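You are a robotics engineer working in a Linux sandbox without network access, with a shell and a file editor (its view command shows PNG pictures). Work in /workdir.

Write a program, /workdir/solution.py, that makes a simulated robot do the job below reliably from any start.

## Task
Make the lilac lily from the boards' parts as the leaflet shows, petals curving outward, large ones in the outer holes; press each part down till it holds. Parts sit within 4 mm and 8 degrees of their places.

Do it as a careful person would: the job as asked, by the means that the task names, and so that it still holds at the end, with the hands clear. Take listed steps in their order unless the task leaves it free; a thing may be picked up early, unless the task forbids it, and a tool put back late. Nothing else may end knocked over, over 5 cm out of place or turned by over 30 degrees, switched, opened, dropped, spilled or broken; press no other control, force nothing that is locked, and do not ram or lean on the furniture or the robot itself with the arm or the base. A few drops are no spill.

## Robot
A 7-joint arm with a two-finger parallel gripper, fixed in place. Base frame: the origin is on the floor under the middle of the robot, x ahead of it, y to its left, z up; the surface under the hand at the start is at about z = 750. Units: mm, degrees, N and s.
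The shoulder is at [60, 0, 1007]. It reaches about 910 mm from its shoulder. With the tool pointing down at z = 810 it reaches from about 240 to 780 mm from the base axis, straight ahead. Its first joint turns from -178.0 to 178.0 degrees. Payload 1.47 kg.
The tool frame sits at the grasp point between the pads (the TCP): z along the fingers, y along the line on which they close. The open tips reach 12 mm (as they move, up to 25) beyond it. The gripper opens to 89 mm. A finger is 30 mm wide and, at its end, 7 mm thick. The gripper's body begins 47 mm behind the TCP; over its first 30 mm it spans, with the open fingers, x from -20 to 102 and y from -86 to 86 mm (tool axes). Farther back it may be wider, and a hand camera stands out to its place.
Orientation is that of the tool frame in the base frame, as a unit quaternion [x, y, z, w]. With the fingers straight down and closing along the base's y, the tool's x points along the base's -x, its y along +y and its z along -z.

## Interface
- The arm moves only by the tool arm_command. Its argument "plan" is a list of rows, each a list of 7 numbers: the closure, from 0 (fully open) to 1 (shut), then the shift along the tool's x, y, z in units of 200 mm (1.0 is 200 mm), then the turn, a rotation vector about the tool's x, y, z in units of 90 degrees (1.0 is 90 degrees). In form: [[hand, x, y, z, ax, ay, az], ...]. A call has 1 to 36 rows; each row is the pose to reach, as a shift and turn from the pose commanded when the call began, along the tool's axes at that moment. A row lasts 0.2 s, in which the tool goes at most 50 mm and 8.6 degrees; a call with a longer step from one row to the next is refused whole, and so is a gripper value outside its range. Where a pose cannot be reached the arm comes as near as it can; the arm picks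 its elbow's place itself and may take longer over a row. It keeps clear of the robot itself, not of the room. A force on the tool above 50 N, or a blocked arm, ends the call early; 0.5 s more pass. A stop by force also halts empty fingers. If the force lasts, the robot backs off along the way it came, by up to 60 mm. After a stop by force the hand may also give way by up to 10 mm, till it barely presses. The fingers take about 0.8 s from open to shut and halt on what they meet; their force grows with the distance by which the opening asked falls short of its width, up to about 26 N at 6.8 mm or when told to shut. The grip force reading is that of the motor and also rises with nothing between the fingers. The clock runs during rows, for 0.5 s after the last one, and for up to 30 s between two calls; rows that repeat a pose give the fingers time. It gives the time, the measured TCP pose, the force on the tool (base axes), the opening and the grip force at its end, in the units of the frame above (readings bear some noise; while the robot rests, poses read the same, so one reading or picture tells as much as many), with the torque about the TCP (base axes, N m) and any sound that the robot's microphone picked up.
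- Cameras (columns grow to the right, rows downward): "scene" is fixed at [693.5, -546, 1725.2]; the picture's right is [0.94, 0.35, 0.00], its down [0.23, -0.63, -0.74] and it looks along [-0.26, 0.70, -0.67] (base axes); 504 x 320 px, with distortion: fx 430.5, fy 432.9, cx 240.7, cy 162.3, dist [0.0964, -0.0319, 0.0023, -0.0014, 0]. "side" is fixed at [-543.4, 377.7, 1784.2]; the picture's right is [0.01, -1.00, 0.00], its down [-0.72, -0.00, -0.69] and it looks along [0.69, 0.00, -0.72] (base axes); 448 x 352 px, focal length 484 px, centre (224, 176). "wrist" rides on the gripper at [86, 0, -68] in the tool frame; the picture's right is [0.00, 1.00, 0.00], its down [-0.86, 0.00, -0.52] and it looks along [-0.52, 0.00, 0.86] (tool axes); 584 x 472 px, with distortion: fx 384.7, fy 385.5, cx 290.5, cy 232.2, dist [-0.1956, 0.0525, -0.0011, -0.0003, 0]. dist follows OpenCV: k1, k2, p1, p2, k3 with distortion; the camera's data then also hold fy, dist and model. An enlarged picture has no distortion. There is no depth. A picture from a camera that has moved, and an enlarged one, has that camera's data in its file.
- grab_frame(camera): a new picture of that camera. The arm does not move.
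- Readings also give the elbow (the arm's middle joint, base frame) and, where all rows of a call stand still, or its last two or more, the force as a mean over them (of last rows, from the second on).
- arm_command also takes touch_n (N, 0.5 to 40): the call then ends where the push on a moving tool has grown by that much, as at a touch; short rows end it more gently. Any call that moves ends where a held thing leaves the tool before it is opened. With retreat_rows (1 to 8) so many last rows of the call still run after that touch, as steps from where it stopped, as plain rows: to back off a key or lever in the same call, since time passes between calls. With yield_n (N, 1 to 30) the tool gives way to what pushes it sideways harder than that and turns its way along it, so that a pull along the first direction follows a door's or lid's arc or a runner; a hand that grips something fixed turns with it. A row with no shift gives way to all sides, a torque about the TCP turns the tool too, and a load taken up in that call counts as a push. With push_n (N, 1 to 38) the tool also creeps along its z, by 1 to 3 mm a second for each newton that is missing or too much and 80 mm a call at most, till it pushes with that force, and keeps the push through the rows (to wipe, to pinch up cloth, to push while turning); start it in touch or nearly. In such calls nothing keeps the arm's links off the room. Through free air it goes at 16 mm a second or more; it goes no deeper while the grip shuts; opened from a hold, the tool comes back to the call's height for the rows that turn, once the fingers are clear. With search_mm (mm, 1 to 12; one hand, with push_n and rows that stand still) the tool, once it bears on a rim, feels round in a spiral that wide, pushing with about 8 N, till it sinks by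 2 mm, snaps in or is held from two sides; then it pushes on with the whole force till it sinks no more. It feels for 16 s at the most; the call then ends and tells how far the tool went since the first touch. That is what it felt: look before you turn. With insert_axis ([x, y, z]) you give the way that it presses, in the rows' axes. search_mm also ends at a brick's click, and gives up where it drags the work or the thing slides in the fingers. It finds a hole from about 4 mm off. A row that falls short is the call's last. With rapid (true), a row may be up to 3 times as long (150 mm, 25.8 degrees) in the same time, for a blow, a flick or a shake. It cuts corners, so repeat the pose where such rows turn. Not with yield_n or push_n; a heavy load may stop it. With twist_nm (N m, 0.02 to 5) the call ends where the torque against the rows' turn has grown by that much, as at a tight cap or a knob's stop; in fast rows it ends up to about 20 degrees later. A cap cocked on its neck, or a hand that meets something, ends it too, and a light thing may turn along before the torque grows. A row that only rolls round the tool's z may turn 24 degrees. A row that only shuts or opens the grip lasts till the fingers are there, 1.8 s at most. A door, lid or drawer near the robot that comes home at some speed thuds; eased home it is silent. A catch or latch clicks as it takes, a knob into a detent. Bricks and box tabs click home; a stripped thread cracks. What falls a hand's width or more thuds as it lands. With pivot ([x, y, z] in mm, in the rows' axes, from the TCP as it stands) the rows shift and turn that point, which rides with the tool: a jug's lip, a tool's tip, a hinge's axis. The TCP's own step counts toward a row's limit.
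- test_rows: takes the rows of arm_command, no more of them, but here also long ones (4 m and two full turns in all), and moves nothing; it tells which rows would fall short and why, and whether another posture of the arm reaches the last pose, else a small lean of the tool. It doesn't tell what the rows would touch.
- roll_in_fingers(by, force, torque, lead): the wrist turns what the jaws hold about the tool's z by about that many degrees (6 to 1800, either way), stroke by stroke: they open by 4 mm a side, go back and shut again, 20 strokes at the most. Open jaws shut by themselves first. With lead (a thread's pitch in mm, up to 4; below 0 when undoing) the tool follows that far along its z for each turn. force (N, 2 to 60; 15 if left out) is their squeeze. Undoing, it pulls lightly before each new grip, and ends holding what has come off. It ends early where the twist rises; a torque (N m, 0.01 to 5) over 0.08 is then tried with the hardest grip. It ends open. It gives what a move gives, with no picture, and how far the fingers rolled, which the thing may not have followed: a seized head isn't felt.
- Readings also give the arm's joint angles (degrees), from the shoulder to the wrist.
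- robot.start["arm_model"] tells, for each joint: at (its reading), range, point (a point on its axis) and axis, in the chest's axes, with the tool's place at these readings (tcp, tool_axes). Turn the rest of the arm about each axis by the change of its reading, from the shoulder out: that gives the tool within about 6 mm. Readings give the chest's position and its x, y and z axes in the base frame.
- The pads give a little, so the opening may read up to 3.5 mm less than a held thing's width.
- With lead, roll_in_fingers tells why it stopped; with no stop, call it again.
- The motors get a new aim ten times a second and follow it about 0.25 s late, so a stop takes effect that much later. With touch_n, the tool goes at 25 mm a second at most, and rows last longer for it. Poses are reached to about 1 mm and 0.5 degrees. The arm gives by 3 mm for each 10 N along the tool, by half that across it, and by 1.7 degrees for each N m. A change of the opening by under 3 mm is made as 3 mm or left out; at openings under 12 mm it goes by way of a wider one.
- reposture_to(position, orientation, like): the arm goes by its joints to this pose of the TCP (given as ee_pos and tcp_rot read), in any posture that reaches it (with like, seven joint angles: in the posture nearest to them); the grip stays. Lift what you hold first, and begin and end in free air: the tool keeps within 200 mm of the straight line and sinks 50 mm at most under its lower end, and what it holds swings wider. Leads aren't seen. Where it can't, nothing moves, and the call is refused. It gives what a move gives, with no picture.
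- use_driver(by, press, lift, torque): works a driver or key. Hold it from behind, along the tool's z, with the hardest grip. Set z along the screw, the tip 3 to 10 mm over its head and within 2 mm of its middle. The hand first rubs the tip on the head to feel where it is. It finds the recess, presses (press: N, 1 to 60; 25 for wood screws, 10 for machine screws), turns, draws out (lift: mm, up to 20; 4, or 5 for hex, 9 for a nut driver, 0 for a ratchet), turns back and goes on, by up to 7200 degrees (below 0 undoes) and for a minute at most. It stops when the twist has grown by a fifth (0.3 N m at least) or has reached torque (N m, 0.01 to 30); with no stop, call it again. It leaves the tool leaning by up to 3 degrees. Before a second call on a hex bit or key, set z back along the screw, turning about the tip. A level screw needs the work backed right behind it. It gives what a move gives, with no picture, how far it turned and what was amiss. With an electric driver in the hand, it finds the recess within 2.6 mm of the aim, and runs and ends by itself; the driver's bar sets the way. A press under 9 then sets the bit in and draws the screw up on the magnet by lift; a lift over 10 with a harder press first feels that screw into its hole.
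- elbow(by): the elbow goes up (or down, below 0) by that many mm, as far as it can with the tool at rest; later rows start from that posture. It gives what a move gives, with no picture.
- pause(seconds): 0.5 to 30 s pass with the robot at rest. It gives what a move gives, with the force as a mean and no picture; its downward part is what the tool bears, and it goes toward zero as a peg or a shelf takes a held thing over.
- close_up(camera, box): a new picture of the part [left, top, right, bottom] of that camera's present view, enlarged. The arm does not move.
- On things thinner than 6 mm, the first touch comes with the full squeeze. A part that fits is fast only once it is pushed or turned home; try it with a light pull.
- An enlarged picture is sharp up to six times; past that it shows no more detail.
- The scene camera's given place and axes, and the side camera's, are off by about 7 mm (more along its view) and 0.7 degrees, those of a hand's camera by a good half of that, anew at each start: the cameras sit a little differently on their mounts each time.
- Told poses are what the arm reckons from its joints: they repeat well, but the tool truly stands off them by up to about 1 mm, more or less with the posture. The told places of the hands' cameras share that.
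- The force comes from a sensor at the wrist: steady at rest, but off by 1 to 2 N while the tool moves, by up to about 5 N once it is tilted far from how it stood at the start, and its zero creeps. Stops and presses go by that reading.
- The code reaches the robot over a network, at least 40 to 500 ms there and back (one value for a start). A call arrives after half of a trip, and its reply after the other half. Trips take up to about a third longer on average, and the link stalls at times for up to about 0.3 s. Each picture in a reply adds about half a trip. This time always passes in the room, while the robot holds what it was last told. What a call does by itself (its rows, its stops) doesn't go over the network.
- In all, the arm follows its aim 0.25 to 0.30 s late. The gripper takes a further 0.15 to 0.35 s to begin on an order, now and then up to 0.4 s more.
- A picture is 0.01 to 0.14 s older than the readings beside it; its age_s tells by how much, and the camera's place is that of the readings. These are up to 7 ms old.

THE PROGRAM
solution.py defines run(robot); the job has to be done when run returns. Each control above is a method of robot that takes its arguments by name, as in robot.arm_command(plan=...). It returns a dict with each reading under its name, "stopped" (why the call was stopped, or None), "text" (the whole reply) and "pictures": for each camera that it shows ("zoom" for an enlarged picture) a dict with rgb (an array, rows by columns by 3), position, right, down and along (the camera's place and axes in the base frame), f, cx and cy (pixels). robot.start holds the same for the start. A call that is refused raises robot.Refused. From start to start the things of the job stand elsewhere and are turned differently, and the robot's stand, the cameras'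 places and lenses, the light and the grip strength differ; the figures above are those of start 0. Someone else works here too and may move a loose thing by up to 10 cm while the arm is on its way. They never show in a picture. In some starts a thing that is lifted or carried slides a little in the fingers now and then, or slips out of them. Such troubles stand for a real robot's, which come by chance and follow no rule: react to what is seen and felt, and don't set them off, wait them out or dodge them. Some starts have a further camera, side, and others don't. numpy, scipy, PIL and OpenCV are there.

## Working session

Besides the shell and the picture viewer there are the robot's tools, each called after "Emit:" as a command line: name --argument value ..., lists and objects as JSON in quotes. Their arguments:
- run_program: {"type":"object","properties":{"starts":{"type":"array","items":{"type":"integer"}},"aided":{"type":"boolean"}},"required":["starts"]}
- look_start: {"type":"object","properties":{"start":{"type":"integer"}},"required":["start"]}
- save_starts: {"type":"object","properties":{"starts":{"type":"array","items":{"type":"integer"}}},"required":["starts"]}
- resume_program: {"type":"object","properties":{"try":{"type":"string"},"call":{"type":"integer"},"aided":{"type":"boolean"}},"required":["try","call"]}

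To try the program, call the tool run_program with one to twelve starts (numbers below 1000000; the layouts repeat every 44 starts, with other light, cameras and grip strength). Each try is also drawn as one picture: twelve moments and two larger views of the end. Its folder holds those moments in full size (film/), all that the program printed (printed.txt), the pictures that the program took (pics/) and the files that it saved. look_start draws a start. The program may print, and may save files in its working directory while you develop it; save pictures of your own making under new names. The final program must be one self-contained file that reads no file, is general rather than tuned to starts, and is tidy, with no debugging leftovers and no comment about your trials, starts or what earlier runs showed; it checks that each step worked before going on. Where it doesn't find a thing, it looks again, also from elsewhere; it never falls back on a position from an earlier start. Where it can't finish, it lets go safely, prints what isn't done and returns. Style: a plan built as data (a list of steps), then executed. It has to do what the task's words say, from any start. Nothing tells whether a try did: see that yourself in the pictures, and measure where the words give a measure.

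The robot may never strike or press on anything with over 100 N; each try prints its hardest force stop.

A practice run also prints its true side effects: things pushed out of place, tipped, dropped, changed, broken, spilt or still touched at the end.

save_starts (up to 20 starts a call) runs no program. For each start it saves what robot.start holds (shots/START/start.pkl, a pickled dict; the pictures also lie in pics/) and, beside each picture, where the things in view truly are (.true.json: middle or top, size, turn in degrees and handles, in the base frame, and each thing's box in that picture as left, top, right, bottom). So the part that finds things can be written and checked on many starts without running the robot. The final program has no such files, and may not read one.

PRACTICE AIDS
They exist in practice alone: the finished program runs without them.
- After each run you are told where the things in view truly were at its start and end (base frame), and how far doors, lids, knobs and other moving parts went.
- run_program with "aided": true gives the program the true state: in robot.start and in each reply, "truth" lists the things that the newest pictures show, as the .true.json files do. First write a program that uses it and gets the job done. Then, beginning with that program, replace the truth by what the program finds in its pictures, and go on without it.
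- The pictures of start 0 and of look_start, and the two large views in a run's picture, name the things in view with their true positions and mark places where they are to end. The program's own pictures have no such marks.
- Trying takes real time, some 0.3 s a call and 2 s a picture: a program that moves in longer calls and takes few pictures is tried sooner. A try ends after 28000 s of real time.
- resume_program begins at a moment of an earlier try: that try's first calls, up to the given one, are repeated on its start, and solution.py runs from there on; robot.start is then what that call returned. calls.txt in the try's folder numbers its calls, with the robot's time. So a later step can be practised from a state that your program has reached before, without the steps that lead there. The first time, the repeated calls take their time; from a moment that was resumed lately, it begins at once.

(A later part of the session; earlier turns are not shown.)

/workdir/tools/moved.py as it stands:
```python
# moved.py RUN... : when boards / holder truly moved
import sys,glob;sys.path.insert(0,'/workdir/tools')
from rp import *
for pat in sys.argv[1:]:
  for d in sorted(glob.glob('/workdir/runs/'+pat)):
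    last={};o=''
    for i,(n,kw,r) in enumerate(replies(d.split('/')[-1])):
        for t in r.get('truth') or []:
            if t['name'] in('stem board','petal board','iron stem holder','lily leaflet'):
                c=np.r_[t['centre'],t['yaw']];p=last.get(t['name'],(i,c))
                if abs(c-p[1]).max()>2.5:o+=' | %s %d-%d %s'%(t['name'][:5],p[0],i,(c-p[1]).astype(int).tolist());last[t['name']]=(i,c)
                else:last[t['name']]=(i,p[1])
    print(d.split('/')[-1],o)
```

Emit:
run_program --starts '[14,15,18,20,21,22,25,26,27,13,19,23]' --aided true

```text
start 14: the program ran to its end; ended at 1096 s after 946 calls; force stops 0; side effects: none; picture: runs/032_start14/film.png
truly, at the start (base frame, mm): iron stem holder middle [484.0, 394.0, 775.0], turned -148.0 degrees; green leaf pair middle [487.0, 141.0, 762.0], turned -24.0 degrees; large lily petal middle [195.0, 636.0, 757.0], turned 111.0 degrees; large lily petal middle [106.0, 452.0, 761.0], turned -166.0 degrees; large lily petal middle [358.0, 498.0, 757.0], turned 85.0 degrees; small lily petal middle [242.0, 535.0, 760.0], turned -156.0 degrees; small lily petal middle [320.0, 359.0, 753.0], turned 4.0 degrees; small lily petal middle [185.0, 438.0, 767.0], turned 123.0 degrees; taped lily stem middle [580.0, 294.0, 828.0], turned -31.0 degrees; green lily calyx middle [684.0, 205.0, 777.0], turned 64.0 degrees; white lily stamen bunch middle [676.0, 150.0, 811.0], turned -31.0 degrees; stem board middle [637.0, 221.0, 768.0], turned -31.0 degrees
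truly, at the end (base frame, mm): iron stem holder middle [484.0, 394.0, 775.0], turned -148.0 degrees; green leaf pair middle [485.0, 394.0, 857.0], turned -15.0 degrees; large lily petal middle [479.0, 442.0, 955.0], turned 7.0 degrees; large lily petal middle [445.0, 365.0, 955.0], turned 126.0 degrees; large lily petal middle [529.0, 374.0, 955.0], turned -114.0 degrees; small lily petal middle [506.0, 411.0, 961.0], turned -50.0 degrees; small lily petal middle [489.0, 367.0, 961.0], turned -169.0 degrees; small lily petal middle [459.0, 405.0, 961.0], turned 66.0 degrees; taped lily stem middle [484.0, 394.0, 840.0], turned -26.0 degrees; green lily calyx middle [484.0, 394.0, 915.0], turned -114.0 degrees; white lily stamen bunch middle [484.0, 394.0, 970.0], turned -16.0 degrees; stem board middle [637.0, 222.0, 768.0], turned -31.0 degrees
truly, parts that move: glue gun trigger turns from 0 (shut) to 22 (open) degrees: -0 at the start, -0 to -0 on the way, -0 at the end
428 501s large petal: it is not in the fingers
642 752s small petal: it did not find the hole
759 880s small petal: the fingers met something
943 1096s The lily is complete.

start 15: the program ran to its end; ended at 886 s after 767 calls; force stops 0; side effects: none; picture: runs/032_start15/film.png
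truly, at the start (base frame, mm): iron stem holder middle [550.0, 267.0, 775.0], turned 57.0 degrees; green leaf pair middle [725.0, 81.0, 770.0], turned 71.0 degrees; large lily petal middle [256.0, 479.0, 768.0], turned -171.0 degrees; large lily petal middle [278.0, 405.0, 796.0], turned -45.0 degrees; large lily petal middle [367.0, 287.0, 757.0], turned -33.0 degrees; small lily petal middle [165.0, 430.0, 761.0], turned 146.0 degrees; small lily petal middle [184.0, 310.0, 758.0], turned -99.0 degrees; small lily petal middle [307.0, 264.0, 757.0], turned 176.0 degrees; taped lily stem middle [625.0, 172.0, 828.0], turned -45.0 degrees; green lily calyx middle [571.0, -20.0, 769.0], turned -170.0 degrees; white lily stamen bunch middle [683.0, 9.0, 811.0], turned -45.0 degrees; petal board middle [244.0, 371.0, 763.0], turned -45.0 degrees; green floral tape roll middle [187.0, 675.0, 756.0], turned -45.0 degrees; spare glue stick middle [74.0, 739.0, 753.0], turned -41.0 degrees; pliers middle [141.0, 775.0, 758.0], turned -35.0 degrees; pink pipe cleaner flower middle [373.0, 628.0, 769.0], turned -39.0 degrees
truly, at the end (base frame, mm): iron stem holder middle [556.0, 252.0, 775.0], turned 37.0 degrees; green leaf pair middle [556.0, 251.0, 857.0], turned 41.0 degrees; large lily petal middle [526.0, 290.0, 955.0], turned 38.0 degrees; large lily petal middle [539.0, 206.0, 955.0], turned 159.0 degrees; large lily petal middle [604.0, 259.0, 955.0], turned -81.0 degrees; small lily petal middle [572.0, 230.0, 961.0], turned -144.0 degrees; small lily petal middle [566.0, 277.0, 961.0], turned -21.0 degrees; small lily petal middle [529.0, 247.0, 961.0], turned 100.0 degrees; taped lily stem middle [556.0, 252.0, 840.0], turned -72.0 degrees; green lily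 calyx middle [556.0, 252.0, 915.0], turned 159.0 degrees; white lily stamen bunch middle [556.0, 252.0, 970.0], turned -43.0 degrees; stem board middle [662.0, 88.0, 768.0], turned -45.0 degrees
truly, parts that move: glue gun switch turns from -12 (shut) to 12 (open) degrees: 12 at the start, 12 to 12 on the way, 12 at the end
348 418s large petal: it did not snap in
354 423s large petal: it sits askew in the fingers
764 886s The lily is complete.

start 18: the program ran to its end; ended at 1083 s after 752 calls; force stops 0; side effects: none; picture: runs/032_start18/film.png
truly, at the start (base frame, mm): iron stem holder middle [612.0, 268.0, 775.0], turned -9.0 degrees; green leaf pair middle [598.0, 86.0, 762.0], turned -58.0 degrees; large lily petal middle [208.0, 451.0, 760.0], turned -54.0 degrees; large lily petal middle [164.0, 379.0, 757.0], turned -146.0 degrees; large lily petal middle [473.0, 338.0, 757.0], turned 11.0 degrees; small lily petal middle [268.0, 275.0, 755.0], turned 35.0 degrees; small lily petal middle [370.0, 400.0, 761.0], turned -145.0 degrees; small lily petal middle [394.0, 257.0, 769.0], turned 8.0 degrees; taped lily stem middle [682.0, 121.0, 828.0], turned -34.0 degrees; green lily calyx middle [836.0, -5.0, 777.0], turned -60.0 degrees; white lily stamen bunch middle [772.0, -27.0, 811.0], turned -34.0 degrees; petal board middle [312.0, 374.0, 763.0], turned -52.0 degrees; green floral tape roll middle [258.0, 675.0, 756.0], turned -45.0 degrees
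truly, at the end (base frame, mm): iron stem holder middle [612.0, 268.0, 775.0], turned -9.0 degrees; green leaf pair middle [612.0, 268.0, 857.0], turned -59.0 degrees; large lily petal middle [655.0, 246.0, 955.0], turned -118.0 degrees; large lily petal middle [610.0, 317.0, 955.0], turned 2.0 degrees; large lily petal middle [570.0, 243.0, 955.0], turned 121.0 degrees; small lily petal middle [612.0, 241.0, 961.0], turned 179.0 degrees; small lily petal middle [635.0, 283.0, 961.0], turned -56.0 degrees; small lily petal middle [588.0, 281.0, 961.0], turned 62.0 degrees; taped lily stem middle [612.0, 268.0, 840.0], turned -34.0 degrees; green lily calyx middle [612.0, 268.0, 915.0], turned 2.0 degrees; white lily stamen bunch middle [612.0, 268.0, 970.0], turned -20.0 degrees; petal board middle [311.0, 377.0, 763.0], turned -51.0 degrees; lily leaflet middle [679.0, 533.0, 926.0], turned -44.0 degrees
truly, parts that move: glue gun trigger turns from 0 (shut) to 22 (open) degrees: -0 at the start, -0 to -0 on the way, -0 at the end
751 1083s The lily is complete.

start 20: the program ran to its end; ended at 983 s after 840 calls; force stops 0; side effects: none; picture: runs/032_start20/film.png
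truly, at the start (base frame, mm): iron stem holder middle [489.0, 285.0, 775.0], turned -153.0 degrees; green leaf pair middle [688.0, 127.0, 762.0], turned 136.0 degrees; large lily petal middle [216.0, 498.0, 758.0], turned -43.0 degrees; large lily petal middle [287.0, 416.0, 796.0], turned -48.0 degrees; large lily petal middle [317.0, 335.0, 765.0], turned -65.0 degrees; small lily petal middle [59.0, 417.0, 753.0], turned -112.0 degrees; small lily petal middle [215.0, 301.0, 757.0], turned 53.0 degrees; small lily petal middle [89.0, 421.0, 769.0], turned -97.0 degrees; taped lily stem middle [575.0, 117.0, 828.0], turned -46.0 degrees; green lily calyx middle [548.0, 3.0, 777.0], turned -113.0 degrees; white lily stamen bunch middle [631.0, -46.0, 811.0], turned -46.0 degrees; petal board middle [252.0, 383.0, 763.0], turned -48.0 degrees
truly, at the end (base frame, mm): iron stem holder middle [490.0, 285.0, 775.0], turned -153.0 degrees; green leaf pair middle [489.0, 285.0, 857.0], turned 125.0 degrees; large lily petal middle [450.0, 257.0, 955.0], turned 125.0 degrees; large lily petal middle [534.0, 265.0, 955.0], turned -115.0 degrees; large lily petal middle [485.0, 334.0, 955.0], turned 6.0 degrees; small lily petal middle [465.0, 296.0, 961.0], turned 65.0 degrees; small lily petal middle [492.0, 258.0, 961.0], turned -176.0 degrees; small lily petal middle [512.0, 301.0, 961.0], turned -54.0 degrees; taped lily stem middle [490.0, 285.0, 840.0], turned -41.0 degrees; green lily calyx middle [490.0, 285.0, 915.0], turned -115.0 degrees; white lily stamen bunch middle [490.0, 285.0, 970.0], turned -1.0 degrees; petal board middle [250.0, 376.0, 763.0], turned -49.0 degrees; lily leaflet middle [585.0, 595.0, 926.0], turned -43.0 degrees
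truly, parts that move: glue gun trigger turns from 0 (shut) to 22 (open) degrees: -0 at the start, -0 to -0 on the way, -0 at the end
385 457s small petal: the fingers met something
669 782s small petal: it is not in the fingers
839 982s The lily is complete.

start 21: the program ran to its end; ended at 891 s after 785 calls; force stops 0; side effects: none; picture: runs/032_start21/film.png
truly, at the start (base frame, mm): iron stem holder middle [473.0, 393.0, 775.0], turned 45.0 degrees; green leaf pair middle [704.0, 170.0, 762.0], turned -161.0 degrees; large lily petal middle [130.0, 653.0, 757.0], turned 100.0 degrees; large lily petal middle [259.0, 477.0, 765.0], turned 177.0 degrees; large lily petal middle [329.0, 505.0, 760.0], turned -85.0 degrees; small lily petal middle [91.0, 517.0, 766.0], turned 83.0 degrees; small lily petal middle [289.0, 285.0, 753.0], turned -136.0 degrees; small lily petal middle [149.0, 442.0, 753.0], turned 72.0 degrees; taped lily stem middle [578.0, 224.0, 828.0], turned -58.0 degrees; green lily calyx middle [638.0, 193.0, 777.0], turned -168.0 degrees; white lily stamen bunch middle [598.0, 52.0, 811.0], turned -58.0 degrees; stem board middle [595.0, 133.0, 768.0], turned -58.0 degrees; lily leaflet middle [560.0, 633.0, 926.0], turned -49.0 degrees
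truly, at the end (base frame, mm): iron stem holder middle [473.0, 393.0, 775.0], turned 45.0 degrees; green leaf pair middle [473.0, 393.0, 857.0], turned -174.0 degrees; large lily petal middle [514.0, 420.0, 955.0], turned -56.0 degrees; large lily petal middle [477.0, 344.0, 955.0], turned -176.0 degrees; large lily petal middle [429.0, 414.0, 955.0], turned 64.0 degrees; small lily petal middle [498.0, 381.0, 961.0], turned -118.0 degrees; small lily petal middle [471.0, 420.0, 961.0], turned 4.0 degrees; small lily petal middle [451.0, 378.0, 961.0], turned 123.0 degrees; taped lily stem middle [473.0, 393.0, 840.0], turned -45.0 degrees; green lily calyx middle [473.0, 393.0, 915.0], turned -174.0 degrees; white lily stamen bunch middle [473.0, 393.0, 970.0], turned -55.0 degrees; petal board middle [203.0, 522.0, 763.0], turned -43.0 degrees; lily leaflet middle [560.0, 633.0, 926.0], turned -49.0 degrees
truly, parts that move: glue gun switch turns from -12 (shut) to 12 (open) degrees: 12 at the start, 12 to 12 on the way, 12 at the end
372 427s large petal: it did not find the hole
390 452s large petal: it did not find the hole
558 638s small petal: it was not where it had been seen
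783 891s The lily is complete.

start 22: the program ran to its end; ended at 834 s after 772 calls; force stops 0; side effects: none; picture: runs/032_start22/film.png
truly, at the start (base frame, mm): iron stem holder middle [548.0, 371.0, 775.0], turned -127.0 degrees; green leaf pair middle [649.0, 259.0, 762.0], turned 34.0 degrees; large lily petal middle [287.0, 555.0, 761.0], turned 60.0 degrees; large lily petal middle [360.0, 481.0, 767.0], turned 1.0 degrees; large lily petal middle [384.0, 336.0, 764.0], turned 45.0 degrees; small lily petal middle [193.0, 503.0, 757.0], turned 105.0 degrees; small lily petal middle [295.0, 423.0, 802.0], turned -45.0 degrees; small lily petal middle [299.0, 330.0, 753.0], turned -150.0 degrees; taped lily stem middle [686.0, 160.0, 828.0], turned -29.0 degrees; green lily calyx middle [672.0, 61.0, 777.0], turned 27.0 degrees; white lily stamen bunch middle [786.0, 19.0, 811.0], turned -29.0 degrees; petal board middle [314.0, 442.0, 763.0], turned -45.0 degrees; green floral tape roll middle [258.0, 746.0, 756.0], turned -45.0 degrees; spare glue stick middle [145.0, 810.0, 753.0], turned -41.0 degrees
truly, at the end (base frame, mm): iron stem holder middle [548.0, 371.0, 775.0], turned -127.0 degrees; green leaf pair middle [549.0, 371.0, 857.0], turned 26.0 degrees; large lily petal middle [572.0, 413.0, 955.0], turned -29.0 degrees; large lily petal middle [573.0, 328.0, 955.0], turned -151.0 degrees; large lily petal middle [500.0, 371.0, 955.0], turned 89.0 degrees; small lily petal middle [535.0, 394.0, 961.0], turned 29.0 degrees; small lily petal middle [575.0, 371.0, 961.0], turned -90.0 degrees; small lily petal middle [534.0, 347.0, 961.0], turned 148.0 degrees; taped lily stem middle [548.0, 371.0, 840.0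], turned -29.0 degrees; green lily calyx middle [548.0, 371.0, 915.0], turned -149.0 degrees; white lily stamen bunch middle [548.0, 371.0, 970.0], turned 46.0 degrees; petal board middle [307.0, 446.0, 763.0], turned -39.0 degrees; lily leaflet middle [645.0, 574.0, 926.0], turned -42.0 degrees
truly, parts that move: glue gun trigger turns from 0 (shut) to 22 (open) degrees: -0 at the start, -0 to -0 on the way, -0 at the end
121 139s calyx: it is not in the fingers
143 172s calyx: it is not in the fingers
560 623s small petal: its seat has been moved
770 834s The lily is complete.

start 25: the program ran to its end; ended at 1062 s after 821 calls; force stops 0; side effects: none; picture: runs/032_start25/film.png
truly, at the start (base frame, mm): iron stem holder middle [474.0, -27.0, 775.0], turned 117.0 degrees; green leaf pair middle [509.0, -288.0, 770.0], turned -95.0 degrees; large lily petal middle [431.0, 273.0, 765.0], turned 14.0 degrees; large lily petal middle [309.0, 271.0, 757.0], turned -172.0 degrees; large lily petal middle [491.0, 191.0, 759.0], turned -110.0 degrees; small lily petal middle [457.0, 369.0, 753.0], turned 51.0 degrees; small lily petal middle [310.0, 357.0, 753.0], turned -36.0 degrees; small lily petal middle [325.0, 63.0, 753.0], turned -171.0 degrees; taped lily stem middle [481.0, -182.0, 828.0], turned -89.0 degrees; green lily calyx middle [337.0, -310.0, 769.0], turned 92.0 degrees; white lily stamen bunch middle [410.0, -339.0, 811.0], turned -89.0 degrees; petal board middle [396.0, 246.0, 763.0], turned -85.0 degrees; lily leaflet middle [725.0, 112.0, 926.0], turned -91.0 degrees; green floral tape roll middle [560.0, 495.0, 756.0], turned -90.0 degrees
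truly, at the end (base frame, mm): iron stem holder middle [474.0, -27.0, 775.0], turned 117.0 degrees; green leaf pair middle [475.0, -27.0, 857.0], turned -91.0 degrees; large lily petal middle [499.0, 15.0, 955.0], turned -31.0 degrees; large lily petal middle [426.0, -26.0, 955.0], turned 89.0 degrees; large lily petal middle [499.0, -69.0, 955.0], turned -149.0 degrees; small lily petal middle [501.0, -26.0, 961.0], turned -88.0 degrees; small lily petal middle [461.0, -50.0, 961.0], turned 150.0 degrees; small lily petal middle [461.0, -3.0, 961.0], turned 30.0 degrees; taped lily stem middle [474.0, -27.0, 840.0], turned -90.0 degrees; green lily calyx middle [474.0, -27.0, 915.0], turned 90.0 degrees; white lily stamen bunch middle [474.0, -27.0, 970.0], turned -57.0 degrees; lily leaflet middle [725.0, 112.0, 926.0], turned -91.0 degrees; stem board middle [451.0, -267.0, 768.0], turned -89.0 degrees
truly, parts that move: glue gun trigger turns from 0 (shut) to 22 (open) degrees: -0 at the start, -0 to -0 on the way, -0 at the end
222 292s large petal: it was not where it had been seen
273 363s large petal: it was not where it had been seen
816 1062s The lily is complete.

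start 26: the program ran to its end; ended at 861 s after 807 calls; force stops 0; side effects: none; picture: runs/032_start26/film.png
truly, at the start (base frame, mm): iron stem holder middle [442.0, 229.0, 775.0], turned -54.0 degrees; green leaf pair middle [521.0, 44.0, 770.0], turned 126.0 degrees; large lily petal middle [160.0, 463.0, 762.0], turned -41.0 degrees; large lily petal middle [292.0, 451.0, 760.0], turned -169.0 degrees; large lily petal middle [331.0, 352.0, 796.0], turned -46.0 degrees; small lily petal middle [219.0, 253.0, 753.0], turned 56.0 degrees; small lily petal middle [158.0, 389.0, 768.0], turned 116.0 degrees; small lily petal middle [292.0, 263.0, 757.0], turned 179.0 degrees; taped lily stem middle [551.0, 144.0, 828.0], turned -55.0 degrees; green lily calyx middle [771.0, -11.0, 769.0], turned -18.0 degrees; white lily stamen bunch middle [580.0, -26.0, 811.0], turned -55.0 degrees; stem board middle [573.0, 54.0, 768.0], turned -55.0 degrees; petal board middle [244.0, 371.0, 763.0], turned -45.0 degrees
truly, at the end (base frame, mm): iron stem holder middle [432.0, 311.0, 775.0], turned -4.0 degrees; green leaf pair middle [433.0, 311.0, 857.0], turned -142.0 degrees; large lily petal middle [412.0, 266.0, 955.0], turned 156.0 degrees; large lily petal middle [403.0, 350.0, 955.0], turned 37.0 degrees; large lily petal middle [481.0, 316.0, 955.0], turned -84.0 degrees; small lily petal middle [444.0, 335.0, 961.0], turned -26.0 degrees; small lily petal middle [448.0, 289.0, 961.0], turned -145.0 degrees; small lily petal middle [405.0, 309.0, 961.0], turned 94.0 degrees; taped lily stem middle [432.0, 311.0, 840.0], turned 0.0 degrees; green lily calyx middle [432.0, 311.0, 915.0], turned 36.0 degrees; white lily stamen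 bunch middle [432.0, 311.0, 970.0], turned -68.0 degrees; petal board middle [244.0, 368.0, 763.0], turned -46.0 degrees; lily leaflet middle [607.0, 547.0, 926.0], turned -48.0 degrees
truly, parts that move: glue gun trigger turns from 0 (shut) to 22 (open) degrees: -0 at the start, -0 to -0 on the way, -0 at the end; glue gun switch turns from -12 (shut) to 12 (open) degrees: 12 at the start, 12 to 12 on the way, 12 at the end
497 524s small petal: it did not find the hole
805 861s The lily is complete.

start 27: the program ran to its end; ended at 1140 s after 975 calls; force stops 0; side effects: none; picture: runs/032_start27/film.png
truly, at the start (base frame, mm): iron stem holder middle [508.0, -63.0, 775.0], turned -171.0 degrees; green leaf pair middle [382.0, -469.0, 762.0], turned 176.0 degrees; large lily petal middle [294.0, 191.0, 761.0], turned 146.0 degrees; large lily petal middle [337.0, 97.0, 758.0], turned -112.0 degrees; large lily petal middle [457.0, 131.0, 758.0], turned -151.0 degrees; small lily petal middle [393.0, 268.0, 767.0], turned -47.0 degrees; small lily petal middle [473.0, 291.0, 757.0], turned 83.0 degrees; small lily petal middle [348.0, 107.0, 773.0], turned 157.0 degrees; taped lily stem middle [430.0, -214.0, 828.0], turned -95.0 degrees; green lily calyx middle [523.0, -295.0, 769.0], turned 161.0 degrees; white lily stamen bunch middle [343.0, -363.0, 811.0], turned -95.0 degrees; stem board middle [389.0, -297.0, 768.0], turned -95.0 degrees; tan rubber band middle [651.0, -451.0, 751.0]; white stamen bunch middle [699.0, -427.0, 757.0], turned -90.0 degrees; lily leaflet middle [753.0, 61.0, 926.0], turned -90.0 degrees; lilac pipe cleaner middle [812.0, -164.0, 778.0]
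truly, at the end (base frame, mm): iron stem holder middle [508.0, -63.0, 775.0], turned -171.0 degrees; green leaf pair middle [508.0, -63.0, 857.0], turned -179.0 degrees; large lily petal middle [509.0, -112.0, 955.0], turned -178.0 degrees; large lily petal middle [465.0, -40.0, 955.0], turned 60.0 degrees; large lily petal middle [549.0, -38.0, 955.0], turned -58.0 degrees; small lily petal middle [485.0, -77.0, 961.0], turned 119.0 degrees; small lily petal middle [532.0, -76.0, 961.0], turned -119.0 degrees; small lily petal middle [507.0, -36.0, 961.0], turned 2.0 degrees; taped lily stem middle [508.0, -63.0, 840.0], turned -95.0 degrees; green lily calyx middle [508.0, -63.0, 915.0], turned -178.0 degrees; white lily stamen bunch middle [508.0, -63.0, 970.0], turned -65.0 degrees; stem board middle [389.0, -297.0, 768.0], turned -95.0 degrees; lily leaflet middle [753.0, 61.0, 926.0], turned -90.0 degrees
truly, parts that move: glue gun trigger turns from 0 (shut) to 22 (open) degrees: -0 at the start, -0 to -0 on the way, -0 at the end
49 86s making room: it is not in the fingers
263 334s large petal: it did not find the hole
387 469s large petal: it is caught
544 650s small petal: it is not in the fingers
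586 699s small petal: it did not snap in
592 700s small petal: it sits askew in the fingers
791 929s small petal: it was not where it had been seen
852 1012s small petal: it did not find the hole
974 1140s The lily is complete.

start 13: the program ran to its end; ended at 765 s after 716 calls; force stops 0; side effects: none; picture: runs/032_start13/film.png
truly, at the start (base frame, mm): iron stem holder middle [533.0, 323.0, 775.0], turned -33.0 degrees; green leaf pair middle [696.0, 111.0, 770.0], turned 78.0 degrees; large lily petal middle [211.0, 475.0, 774.0], turned 123.0 degrees; large lily petal middle [281.0, 467.0, 796.0], turned -46.0 degrees; large lily petal middle [340.0, 433.0, 765.0], turned -116.0 degrees; small lily petal middle [134.0, 447.0, 763.0], turned -103.0 degrees; small lily petal middle [382.0, 351.0, 753.0], turned -39.0 degrees; small lily petal middle [268.0, 328.0, 757.0], turned -127.0 degrees; taped lily stem middle [612.0, 134.0, 828.0], turned -40.0 degrees; green lily calyx middle [512.0, 118.0, 773.0], turned -132.0 degrees; white lily stamen bunch middle [683.0, -24.0, 811.0], turned -40.0 degrees; stem board middle [656.0, 52.0, 768.0], turned -40.0 degrees
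truly, at the end (base frame, mm): iron stem holder middle [533.0, 323.0, 775.0], turned -33.0 degrees; green leaf pair middle [534.0, 323.0, 857.0], turned 94.0 degrees; large lily petal middle [485.0, 319.0, 955.0], turned 95.0 degrees; large lily petal middle [562.0, 283.0, 955.0], turned -144.0 degrees; large lily petal middle [554.0, 367.0, 955.0], turned -24.0 degrees; small lily petal middle [517.0, 345.0, 961.0], turned 38.0 degrees; small lily petal middle [561.0, 325.0, 961.0], turned -85.0 degrees; small lily petal middle [522.0, 298.0, 961.0], turned 156.0 degrees; taped lily stem middle [533.0, 323.0, 840.0], turned -34.0 degrees; green lily calyx middle [533.0, 323.0, 915.0], turned -145.0 degrees; white lily stamen bunch middle [533.0, 323.0, 970.0], turned -27.0 degrees; lily leaflet middle [613.0, 546.0, 926.0], turned -47.0 degrees; petal board middle [247.0, 433.0, 763.0], turned -46.0 degrees
truly, parts that move: glue gun switch turns from -12 (shut) to 12 (open) degrees: 12 at the start, 12 to 12 on the way, 12 at the end
716 765s The lily is complete.

start 19: the program ran to its end; ended at 860 s after 795 calls; force stops 0; side effects: none; picture: runs/032_start19/film.png
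truly, at the start (base frame, mm): iron stem holder middle [392.0, -174.0, 775.0], turned 23.0 degrees; green leaf pair middle [460.0, -493.0, 770.0], turned 21.0 degrees; large lily petal middle [422.0, 202.0, 760.0], turned -90.0 degrees; large lily petal middle [383.0, 90.0, 796.0], turned -90.0 degrees; large lily petal middle [383.0, 15.0, 796.0], turned -90.0 degrees; small lily petal middle [262.0, 165.0, 761.0], turned 170.0 degrees; small lily petal middle [316.0, 226.0, 757.0], turned -152.0 degrees; small lily petal middle [247.0, 70.0, 753.0], turned 6.0 degrees; taped lily stem middle [449.0, -340.0, 828.0], turned -99.0 degrees; green lily calyx middle [281.0, -400.0, 769.0], turned -28.0 degrees; white lily stamen bunch middle [352.0, -483.0, 811.0], turned -99.0 degrees; stem board middle [403.0, -420.0, 768.0], turned -99.0 degrees; lily leaflet middle [631.0, -64.0, 926.0], turned -91.0 degrees; lilac pipe cleaner middle [762.0, -264.0, 778.0]; lilac pipe cleaner middle [762.0, -261.0, 768.0]; lilac pipe cleaner middle [766.0, -259.0, 774.0]
truly, at the end (base frame, mm): iron stem holder middle [392.0, -175.0, 775.0], turned 23.0 degrees; green leaf pair middle [392.0, -175.0, 857.0], turned 31.0 degrees; large lily petal middle [344.0, -175.0, 955.0], turned 90.0 degrees; large lily petal middle [418.0, -216.0, 955.0], turned -148.0 degrees; large lily petal middle [417.0, -132.0, 955.0], turned -31.0 degrees; small lily petal middle [419.0, -175.0, 961.0], turned -91.0 degrees; small lily petal middle [378.0, -198.0, 961.0], turned 148.0 degrees; small lily petal middle [379.0, -151.0, 961.0], turned 29.0 degrees; taped lily stem middle [392.0, -175.0, 840.0], turned -98.0 degrees; green lily calyx middle [392.0, -175.0, 915.0], turned -29.0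 degrees; white lily stamen bunch middle [392.0, -175.0, 970.0], turned -99.0 degrees; lily leaflet middle [631.0, -64.0, 926.0], turned -91.0 degrees; stem board middle [403.0, -420.0, 768.0], turned -99.0 degrees
793 860s The lily is complete.

start 23: the program ran to its end; ended at 957 s after 832 calls; force stops 0; side effects: none; picture: runs/032_start23/film.png
truly, at the start (base frame, mm): iron stem holder middle [429.0, -143.0, 775.0], turned 35.0 degrees; green leaf pair middle [463.0, -503.0, 760.0], turned -9.0 degrees; large lily petal middle [233.0, 183.0, 757.0], turned 167.0 degrees; large lily petal middle [424.0, 194.0, 763.0], turned -1.0 degrees; large lily petal middle [414.0, 31.0, 760.0], turned 29.0 degrees; small lily petal middle [260.0, 285.0, 753.0], turned -151.0 degrees; small lily petal middle [391.0, 64.0, 778.0], turned -99.0 degrees; small lily petal middle [267.0, 25.0, 759.0], turned -94.0 degrees; taped lily stem middle [422.0, -279.0, 828.0], turned -83.0 degrees; green lily calyx middle [291.0, -334.0, 769.0], turned -81.0 degrees; white lily stamen bunch middle [367.0, -443.0, 811.0], turned -83.0 degrees; petal board middle [365.0, 118.0, 763.0], turned -86.0 degrees; lily leaflet middle [705.0, -2.0, 926.0], turned -88.0 degrees; stem board middle [399.0, -369.0, 768.0], turned -83.0 degrees
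truly, at the end (base frame, mm): iron stem holder middle [429.0, -143.0, 775.0], turned 35.0 degrees; green leaf pair middle [430.0, -144.0, 857.0], turned 135.0 degrees; large lily petal middle [443.0, -190.0, 955.0], turned -163.0 degrees; large lily petal middle [382.0, -132.0, 955.0], turned 77.0 degrees; large lily petal middle [463.0, -109.0, 955.0], turned -44.0 degrees; small lily petal middle [456.0, -150.0, 961.0], turned -103.0 degrees; small lily petal middle [411.0, -163.0, 961.0], turned 139.0 degrees; small lily petal middle [422.0, -117.0, 961.0], turned 15.0 degrees; taped lily stem middle [429.0, -143.0, 840.0], turned -82.0 degrees; green lily calyx middle [429.0, -143.0, 915.0], turned -45.0 degrees; white lily stamen bunch middle [429.0, -143.0, 970.0], turned -82.0 degrees; lily leaflet middle [705.0, -2.0, 926.0], turned -88.0 degrees; lilac pipe cleaner middle [762.0, -214.0, 778.0]; lilac pipe cleaner middle [766.0, -209.0, 774.0]; lilac pipe cleaner middle [762.0, -211.0, 768.0]; lilac pipe cleaner middle [771.0, -222.0, 777.0]
506 609s small petal: it was not where it had been seen
830 957s The lily is complete.
```

```bash
cd /workdir; cp -r src src032
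python tools/moved.py '032*' | cut -c1-260; python tools/lg.py 032_start15 318 356 | grep -v -E "find_again| r1 " | cut -c1-150
```

```text
032_start13 
032_start14  | petal 268-269 [0, -3, 0, 1] | petal 513-514 [-3, -1, 0, 1]
032_start15  | petal 322-323 [0, -3, 0, 0] | iron  340-341 [6, -9, 2, -13] | iron  341-342 [-1, -7, 2, -7] | iron  342-343 [1, 1, -4, 0]
032_start18  | petal 270-271 [-1, 3, 0, 0]
032_start19 
032_start20  | petal 33-34 [-3, -2, 0, -1] | petal 284-285 [-3, -3, 0, 1] | petal 576-577 [3, -1, 0, -1]
032_start21  | petal 35-36 [-3, 1, 0, -1] | petal 380-381 [0, 3, 0, 0] | petal 382-383 [2, -4, 0, 0]
032_start22  | stem  130-131 [-3, 1, 0, 0] | petal 266-267 [0, -3, 0, 1] | petal 359-360 [-15, 2, 0, 3] | petal 541-542 [7, 7, 0, 1] | petal 641-642 [2, -3, 0, 1]
032_start23  | stem  370-371 [0, -3, 0, -1]
032_start25  | petal 143-144 [-8, 1, 0, -2] | petal 703-704 [-1, -3, 0, -1]
032_start26  | petal 399-400 [1, -3, 0, -1] | iron  545-546 [-6, 62, 0, 73] | iron  559-560 [-4, 20, 0, -23]
032_start27  | petal 113-114 [-2, 4, 0, 0] | petal 374-375 [0, 1, 7, 1] | petal 375-376 [0, 0, -7, 0] | petal 551-552 [-3, 0, 0, -3] | petal 554-555 [-4, -4, 0, 1]
322 r3 [249.5 409 829.6] F [-0.9 1.5 2.6] w 17.00 27.80
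327 in_hand 0.86 sc 0.49 large err[1.1 0.2 0.1] tilt 8/7 yaw 13/14
331 > line_up calyx [0 16 20] final=True up [0 0 100] yaw 0
334 in_hand 0.78 sc 0.49 large err[-0.3 1.2 1] tilt 11/13 yaw -63/-69
334 < check_hold [-0.5 1.8 -0.2 11.5 2.3 4]
334 fit confirm 0.83 [0.5 -0.2 0.1 0 0 -0] large err[1.1 -0.9 0.4] tilt 0/0 yaw 58/59
339 in_hand 0.74 sc 0.50 large err[-1 0.7 0] tilt 8/9 yaw -65/-67
339 < check_hold [-0.7 2.4 0.3 14 2.2 7]
339 fit confirm 0.86 [-0.8 0.2 -0.1 0 0 0.1] large err[0.2 -0.8 0.3] tilt 0/0 yaw 58/59
339 < insert [0.9 -0.4 7.9]
340 r5 {touch_n: 4} [583.9 286.5 987.6] F [0.7 2.3 0.2] w 15.50 27.60 TOUCH
340 < lower False h 0.2
341 r6 {push_n: 16.0} [587.1 285.4 979.7] F [5.6 2.9 10.4] w 7.80 27.40
344 r6 {push_n: 24.0} [584.9 285.7 959.6] F [0.5 1.9 13] w 5.20 26.50
348 PRINT large: it did not snap in
351 > line_up calyx [0 16 20] final=True up [0 0 100] yaw 0
354 in_hand 0.08 sc 0.48 large err[19.6 0.6 -33.7] tilt 19/73 yaw -86/-141
354 PRINT large: it sits askew in the fingers
```

```bash
cd /workdir && ls src tools dev && wc src/* && cat src/80_hands.py
```

```text
dev:
at.py
basin.py
boardfit.py
clutter.py
collect.py
dry.py
drydrop.py
holds.py
off.py
percept.py
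plantest.py
replay.py
scene0.pkl
scene10.pkl
scene13.pkl
scene17.pkl
scene19.pkl
scene23.pkl
scene24.pkl
scene28.pkl
scene4.pkl
scene6.pkl
scene7.pkl
spy.py
swings.pkl
trace.py
why.py

src:
10_geometry.py
20_shapes.py
25_kinds.py
30_vision.py
40_arm.py
50_bench.py
60_grips.py
70_planner.py
80_hands.py
90_plan.py

tools:
build.sh
ed.py
foot.py
grips.py
gs.py
lay.py
lay2.py
lg.py
lg.sh
loss.py
mont.py
moved.py
ov.py
rp.py
tagm.py
tr.py
  201  1120  7574 src/10_geometry.py
   93   538  4552 src/20_shapes.py
  107   603  4318 src/25_kinds.py
  384  2280 19913 src/30_vision.py
  233  1275 10970 src/40_arm.py
  312  1845 15742 src/50_bench.py
  105   673  4906 src/60_grips.py
  213  1499 11626 src/70_planner.py
  333  1669 15879 src/80_hands.py
   49   216  1826 src/90_plan.py
 2030 11718 97306 total


# ---------------------------------------------------------------- doing it

SLIPS = list(product((0, 20, -20, 45, -45), (0, 12)))   # swivels and slides in the fingers to look for


class Florist:
    """Carries out the steps."""

    def __init__(self, bench):
        self.bench, self.arm = bench, bench.arm
        self.grip = self.lay_up = self.seen_opening = None
        self.measured = self.knocked = False
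        self.tried_grips, self.placings = [], []

    def make_room(self, step):
        """Lays aside the petals that would be hard to grip once the flower stands beside them."""
        for _ in range(6):
            try:
                if not self.bench.held:
                    pick = next(filter(None, (self.clearing(step, part)
                                              for part in self.bench.loose_parts())), None)
                    if not pick:
                        return
                    self.pick_up(pick)
                self.put_down(step)
            except Setback as setback:
                print(f"making room: {setback}")

    def clearing(self, step, part):
        """The pick that takes a part out of the flower's way, if it has to go and can."""
        bench = self.bench
        if part.kind in BLADES and within(bench.the(HOLDER).middle, CROWDED - 20)(part.middle):
            later, now = (Planner(bench, step, part, in_bloom=in_bloom) for in_bloom in (True, False))
            pick = later.best_pick(later.stands(), [])
            if not pick or pick.cost > HANDY:
                return next(filter(None, (now.best_pick(seats, self.tried_grips)
                                          for seats in now.rests(part.pose[2, :3]))), None)
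        return None

    def carry_out(self, step):
        """Picks and places until a part is home."""
        self.tried_grips = []
        for _ in range(24):
            try:
                if not self.bench.held:
                    self.pick_up(self.choose_pick(step))
                if self.put_down(step):
                    return
            except Setback as setback:
                print(f"{step.part.name}: {setback}")
        raise Stuck(f"the {step.part.name} could not be put in its place")

    def choose_pick(self, step):
        """The pick that takes a part farthest without being awkward, or one that clears the way."""
        bench = self.bench
        parts = bench.locate(step.part)
        neighbours = [other for other in bench.loose_parts() if other not in parts
                      and any(Space(part.skin).part_gap(other.skin) < 30 for part in parts)]
        for candidates, leeway, budget in ((parts, ROOMY, HANDY + 20 * len(self.tried_grips)),
                                           (parts + neighbours, ROOMY, np.inf), (parts, TIGHT, np.inf)):
            planners = [Planner(bench, step, part, leeway) for part in candidates]
            for choices in zip_longest(*(p.destinations(p.part.pose[2, :3]) for p in planners)):
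                picks = [planner.best_pick(seats, self.tried_grips)
                         for planner, seats in zip(planners, choices)]
                picks = [pick for pick in picks if pick and (pick.cost < budget or not pick.seat.depth)]
                if picks:
                    return min(picks, key=lambda pick: pick.cost)
        raise Stuck(f"no {step.part.name} could be {'gripped' if parts else 'found'}")

    def pick_up(self, pick):
        bench, arm, part = self.bench, self.arm, pick.part
        self.grip, self.placings, self.seen_opening, self.knocked = pick.grip, [], None, False
        self.tried_grips.append(pick.grip)
        if not bench.travel(pick.posture):
            raise Setback("there is no way to it")
        bench.open_wide()
        before = part.skin
        match = Fit([part], bench.views(before), bench.things, NUDGED).solve(4)
        if match < part.kind.likely or length(part.skin - before).mean() > 6:
            self.tried_grips.pop()
            bench.look_again(part.kind.colour, before.mean(0))
            raise Setback("it was not where it had been seen")
        tool = pick_pose(part, pick.grip)[0]
        sunk = 1.5 - min(hand_height(tool, pick.opening), hand_height(tool, closed_opening(pick.grip)))
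        tool = shift(max(0, sunk) * Z) @ tool
        arm.fingers(pick.opening)
        came_near, unloaded = arm.move(tool @ shift(-35 * Z)), arm.force[2]
        if not (came_near and arm.move(tool, 4, touch_n=5)) and length((tool - arm.tool)[:3, 3]) > 3:
            self.lose(part, "the fingers met something")
        arm.fingers(pick.grip.shut)
        arm.rows(np.zeros((3, 6)))
        bench.things.remove(part)
        bench.held, self.measured, self.lay_up = part, bool(pick.seat.depth), part.pose[2, :3]
        part.pose, part.tool = arm.tool @ inverse(pick.grip.hold), arm.tool
        self.lift(tool, unloaded)
        self.check_hold()

    def lift(self, start, unloaded):
        """Lifts the gripped part, unless something heavier comes along."""
        arm = self.arm
        arm.move(shift(12 * Z) @ start, 5)
        if arm.force[2] < unloaded - 1.2:
            arm.move(start, 3, touch_n=12)
            self.lose(self.bench.held, "it is caught")
        if not arm.move(shift(LIFT * Z) @ start, 10):
            arm.move(shift(LIFT * Z) @ start, 10)

    def feels_part(self):
        """A part that slides takes the load off the fingers for a moment, so they get time to follow."""
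        arm = self.arm
        if arm.opening > 1.5 and arm.squeeze <= 0.35:
            arm.rows(np.zeros((3, 6)))
        return arm.opening > 1.5 and arm.squeeze > 0.35

    def check_hold(self, also=np.zeros((0, 3))):
        """Makes sure that the part is in the fingers. If it is bound for a hole, measures how it
        sits there, and returns the views, which also show the given points."""
        bench, arm, part = self.bench, self.arm, self.bench.held
        part.follow(arm.tool)
        part.scale = scale = np.clip(arm.opening / self.grip.width, FLATTEST, 1)
        expected, views = part.pose, bench.views(np.vstack([part.skin, also])) if self.measured else []
        unchanged = abs(arm.opening - (self.seen_opening or self.grip.width)) < 2
        trials = ([([(0, 0)], 0.5)] * unchanged + [(SLIPS, 0.65)] if self.seen_opening
                  else [(SLIPS, part.kind.likely - 0.1 * self.feels_part())])
        for slips, needed in trials if views else []:
            if self.fit_in_hand(views, slips) > needed:
                self.seen_opening, self.knocked = arm.opening, False
                return views
            part.pose, part.scale = expected, scale
        if not self.feels_part():
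            self.lose(part, "it is not in the fingers")
        if views and (self.knocked or not unchanged):
            self.measured = False
            raise Setback("it sits askew in the fingers")
        return views

    def fit_in_hand(self, views, slips):
        """The part is squashed between the pads, and may have slid down or swivelled there."""
        bench, arm, part = self.bench, self.arm, self.bench.held
        downhill = np.degrees(np.arctan2(-arm.tool[2, 0], -arm.tool[2, 2]))
        pads = arm.tool @ shift(12 * Z) @ spin(1, downhill)
        poses = [pads @ shift(slide * Z) @ spin(1, swivel) @ inverse(pads) @ part.pose
                 for swivel, slide in slips]
        freedom = CARRIED if self.seen_opening and part.kind not in BLADES else GRIPPED
        return best_fit(part, poses, views, bench.things, 8, pads=pads, freedom=freedom)

    @property
    def hold(self):
        """The tool's pose as seen from the foot of the held part."""
        return inverse(self.bench.held.foot) @ self.bench.held.tool

    def lose(self, part, why):
        """Lets go, and looks where the part is now."""
        self.let_go()
        self.bench.forget(part)
        self.bench.look_again(part.kind.colour, np.r_[part.middle[:2], TABLE + 20], 300)
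        raise Setback(why)

    def put_down(self, step):
        """Takes the held part home if it can, else to where it can be gripped better."""
        bench, arm, part = self.bench, self.arm, self.bench.held
        seat = self.carry(step)
        self.line_up(seat)
        snaps, unloaded = arm.snaps, arm.force[2]
        if seat.depth:
            self.insert(seat, unloaded)
        if seat.final and step.press:
            self.press_home(seat, step.press, snaps, unloaded)
        else:
            self.lower(seat, 3 * (self.grip.rolls and seat.depth > 0), 4, 3)
        snaps = arm.snaps
        self.let_go(seat.final)
        if seat.final and arm.snaps >= snaps:
            bench.flower.append(part)
        self.inspect(part, seat, part in bench.flower and step.press > 0)
        return part in bench.flower

    def carry(self, step):
        """Carries the part to the best kind of seat that has not failed too often in this grip."""
        bench = self.bench
        bench.glance_at(bench.the(HOLDER), bench.fixed)
        planner = Planner(bench, step, bench.held, TIGHT)
        grip = self.grip._replace(lead=self.hold)
        for rank, seats in enumerate(planner.destinations(self.lay_up)):
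            while seats and self.placings.count(rank) < 3 and (self.measured or not seats[0].depth):
                self.placings.append(rank)
                placing = planner.best_placing(seats, grip, self.arm.joints)
                if not placing:
                    break
                try:
                    if bench.travel(placing.posture):
                        return placing.seat
                except Setback:
                    self.check_hold()
                    raise
                seats = [seat for seat in seats if seat is not placing.seat]
        self.set_down()
        self.lose(bench.held, "there was nowhere to take it")

    def set_down(self):
        """Lowers the held part till it rests on something."""
        arm, part = self.arm, self.bench.held
        part.follow(arm.tool)
        arm.move_by((TABLE + 2 - part.skin[:, 2].min()) * Z, 5, touch_n=3)

    def above(self, seat, height):
        return shift(height * Z) @ seat.pose @ self.hold

    def foot_offset(self, seat):
        return (self.arm.tool @ inverse(self.hold) - seat.pose)[:3, 3]

    def sight(self, seat):
        """Measures the held part and its seat in the same pictures."""
        bench, planned = self.bench, seat.pose
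        around = np.vstack([thing.skin for thing in bench.group(seat.base)])
        views = self.check_hold(around[length(around - planned[:3, 3]) < 70])
        if seat.depth:
            bench.confirm(seat.base, views)
        if length((seat.pose - planned)[:3, 3]) > 10:
            self.back_out(seat, "its seat has been moved")

    def line_up(self, seat):
        """Brings the part over the seat. One that is to be laid down may touch down early."""
        arm = self.arm
        for _ in range(4):
            self.sight(seat)
            goal = self.above(seat, seat.depth + HOVER)
            near = length((goal - arm.tool)[:3, 3]) < 30 and turn_between(goal, arm.tool) < 10
            if not arm.move(goal, 5, touch_n=4):
                break
            if near:
                return
        if seat.depth:
            self.back_out(seat, "it could not be lined up")

    def lower(self, seat, height, force, step):
        """Goes down to a height over the seat, or to a touch; tells whether it got there."""
        self.arm.move_by((height - self.foot_offset(seat)[2]) * Z, step, touch_n=force)
        return self.foot_offset(seat)[2] < height + 2

    def insert(self, seat, unloaded):
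        """Starts the part on its way in, and looks that it is in.

        Feeling round for a hole drags a board along, so there it is left to a second try.
        """
        arm, may_feel = self.arm, seat.final or self.placings[-1] in self.placings[:-1]
        self.lower(seat, seat.depth - 9, 3, 2)
        for options in ({}, {"search_mm": 4})[:1 + may_feel]:
            if self.foot_offset(seat)[2] > seat.depth - 4:
                arm.press(6, unloaded, **options)
        self.sight(seat)
        offset = self.foot_offset(seat)
        if offset[2] > seat.depth - 4 or length(offset[:2]) > 6:
            self.back_out(seat, "it did not find the hole")

    def press_home(self, seat, force, snaps, unloaded):
        """Presses till the part snaps in; if nothing is heard, tries it with a light pull."""
        arm = self.arm
        if self.lower(seat, -7, 4, 3) and arm.snaps == snaps:
            self.back_out(seat, "it met nothing to snap into")
        for more in (0, 8):
            if arm.snaps == snaps:
                arm.press(force + more, unloaded)
        pressed = arm.tool
        if arm.snaps == snaps:
            if arm.move_by(8 * Z, 1, touch_n=5):
                self.back_out(seat, "it did not snap in")
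            arm.move(pressed, 3)

    def back_out(self, seat, why):
        self.knocked = True
        self.arm.move_by((seat.depth + HOVER + 20 - self.foot_offset(seat)[2]) * Z, 10)
        raise Setback(why)

    def let_go(self, at_home=False):
        """Opens the fingers and draws the hand back till it is clear."""
        bench, arm, part = self.bench, self.arm, self.bench.held
        if part:
            part.pose, part.scale = arm.tool @ inverse(self.hold), 1.0
            bench.things.append(part)
            bench.held = None
            arm.fingers(release_opening(part.kind, self.grip, at_home))
        arm.move(arm.aim @ shift(-bench.space().way_out(arm.tool, arm.opening) * Z), 12)

    def inspect(self, part, seat, fast):
        """Looks where a part has ended up that was let go on a seat. One that is fast cannot be gone."""
        bench, spot = self.bench, apply(seat.pose, part.kind.shape.middle)
        poses, clearly = [seat.pose, part.pose], part.kind.likely + 0.2
        bench.open_wide()
        views = bench.views(np.vstack([surroundings(spot, 75), part.skin]))
        if seat.depth:
            bench.confirm(seat.base, views)
            poses += [seat.pose @ spin(2, yaw) for yaw in range(0, 360, 20) if not fast]
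        if coloured_share(views, part.kind.colour, part.skin)[1].mean() < 1.7:
            views = bench.look_at(spot, 230, views)
        match = best_fit(part, poses, views, bench.things)
        if match < clearly:
            part.pose, views = seat.pose, bench.survey(spot, 280)
            bench.find_again(seat.base, views)
            match = best_fit(part, [seat.pose, *poses], views, bench.things)
        if fast and match < clearly:
            part.pose = seat.pose
        elif match < part.kind.likely:
            bench.forget(part)
            bench.find_parts(part.kind.colour, views, spot, 170)
        askew = turn_between(part.pose, seat.pose) if part.kind in BLADES else between(part.pose[:3, 2], Z)
        if part in bench.flower and (askew > 6 or length((part.pose - seat.pose)[:3, 3]) > 4):
            bench.flower.remove(part)

    def review(self):
        """Looks at the flower from several sides, whether all its petals are still there."""
        bench = self.bench
        views = bench.survey(bench.the(CALYX).middle, 300)
        bench.find_again(bench.the(HOLDER), views)
        for petal in [part for part in bench.flower if part.kind in BLADES]:
            share, count = coloured_share(views, lilac, petal.skin)
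            if (share * count).sum() < 0.4 * count.sum():
                bench.forget(petal)

    def withdraw(self, step):
        """Lays down what is still held, and takes the hand clear."""
        bench, arm = self.bench, self.arm
        self.measured, self.placings = False, []
        with suppress(Setback, Stuck):
            if bench.held:
                self.put_down(step)
        if bench.held:
            self.set_down()
            self.let_go()
        bench.reaches(tucked(arm.joints))
```

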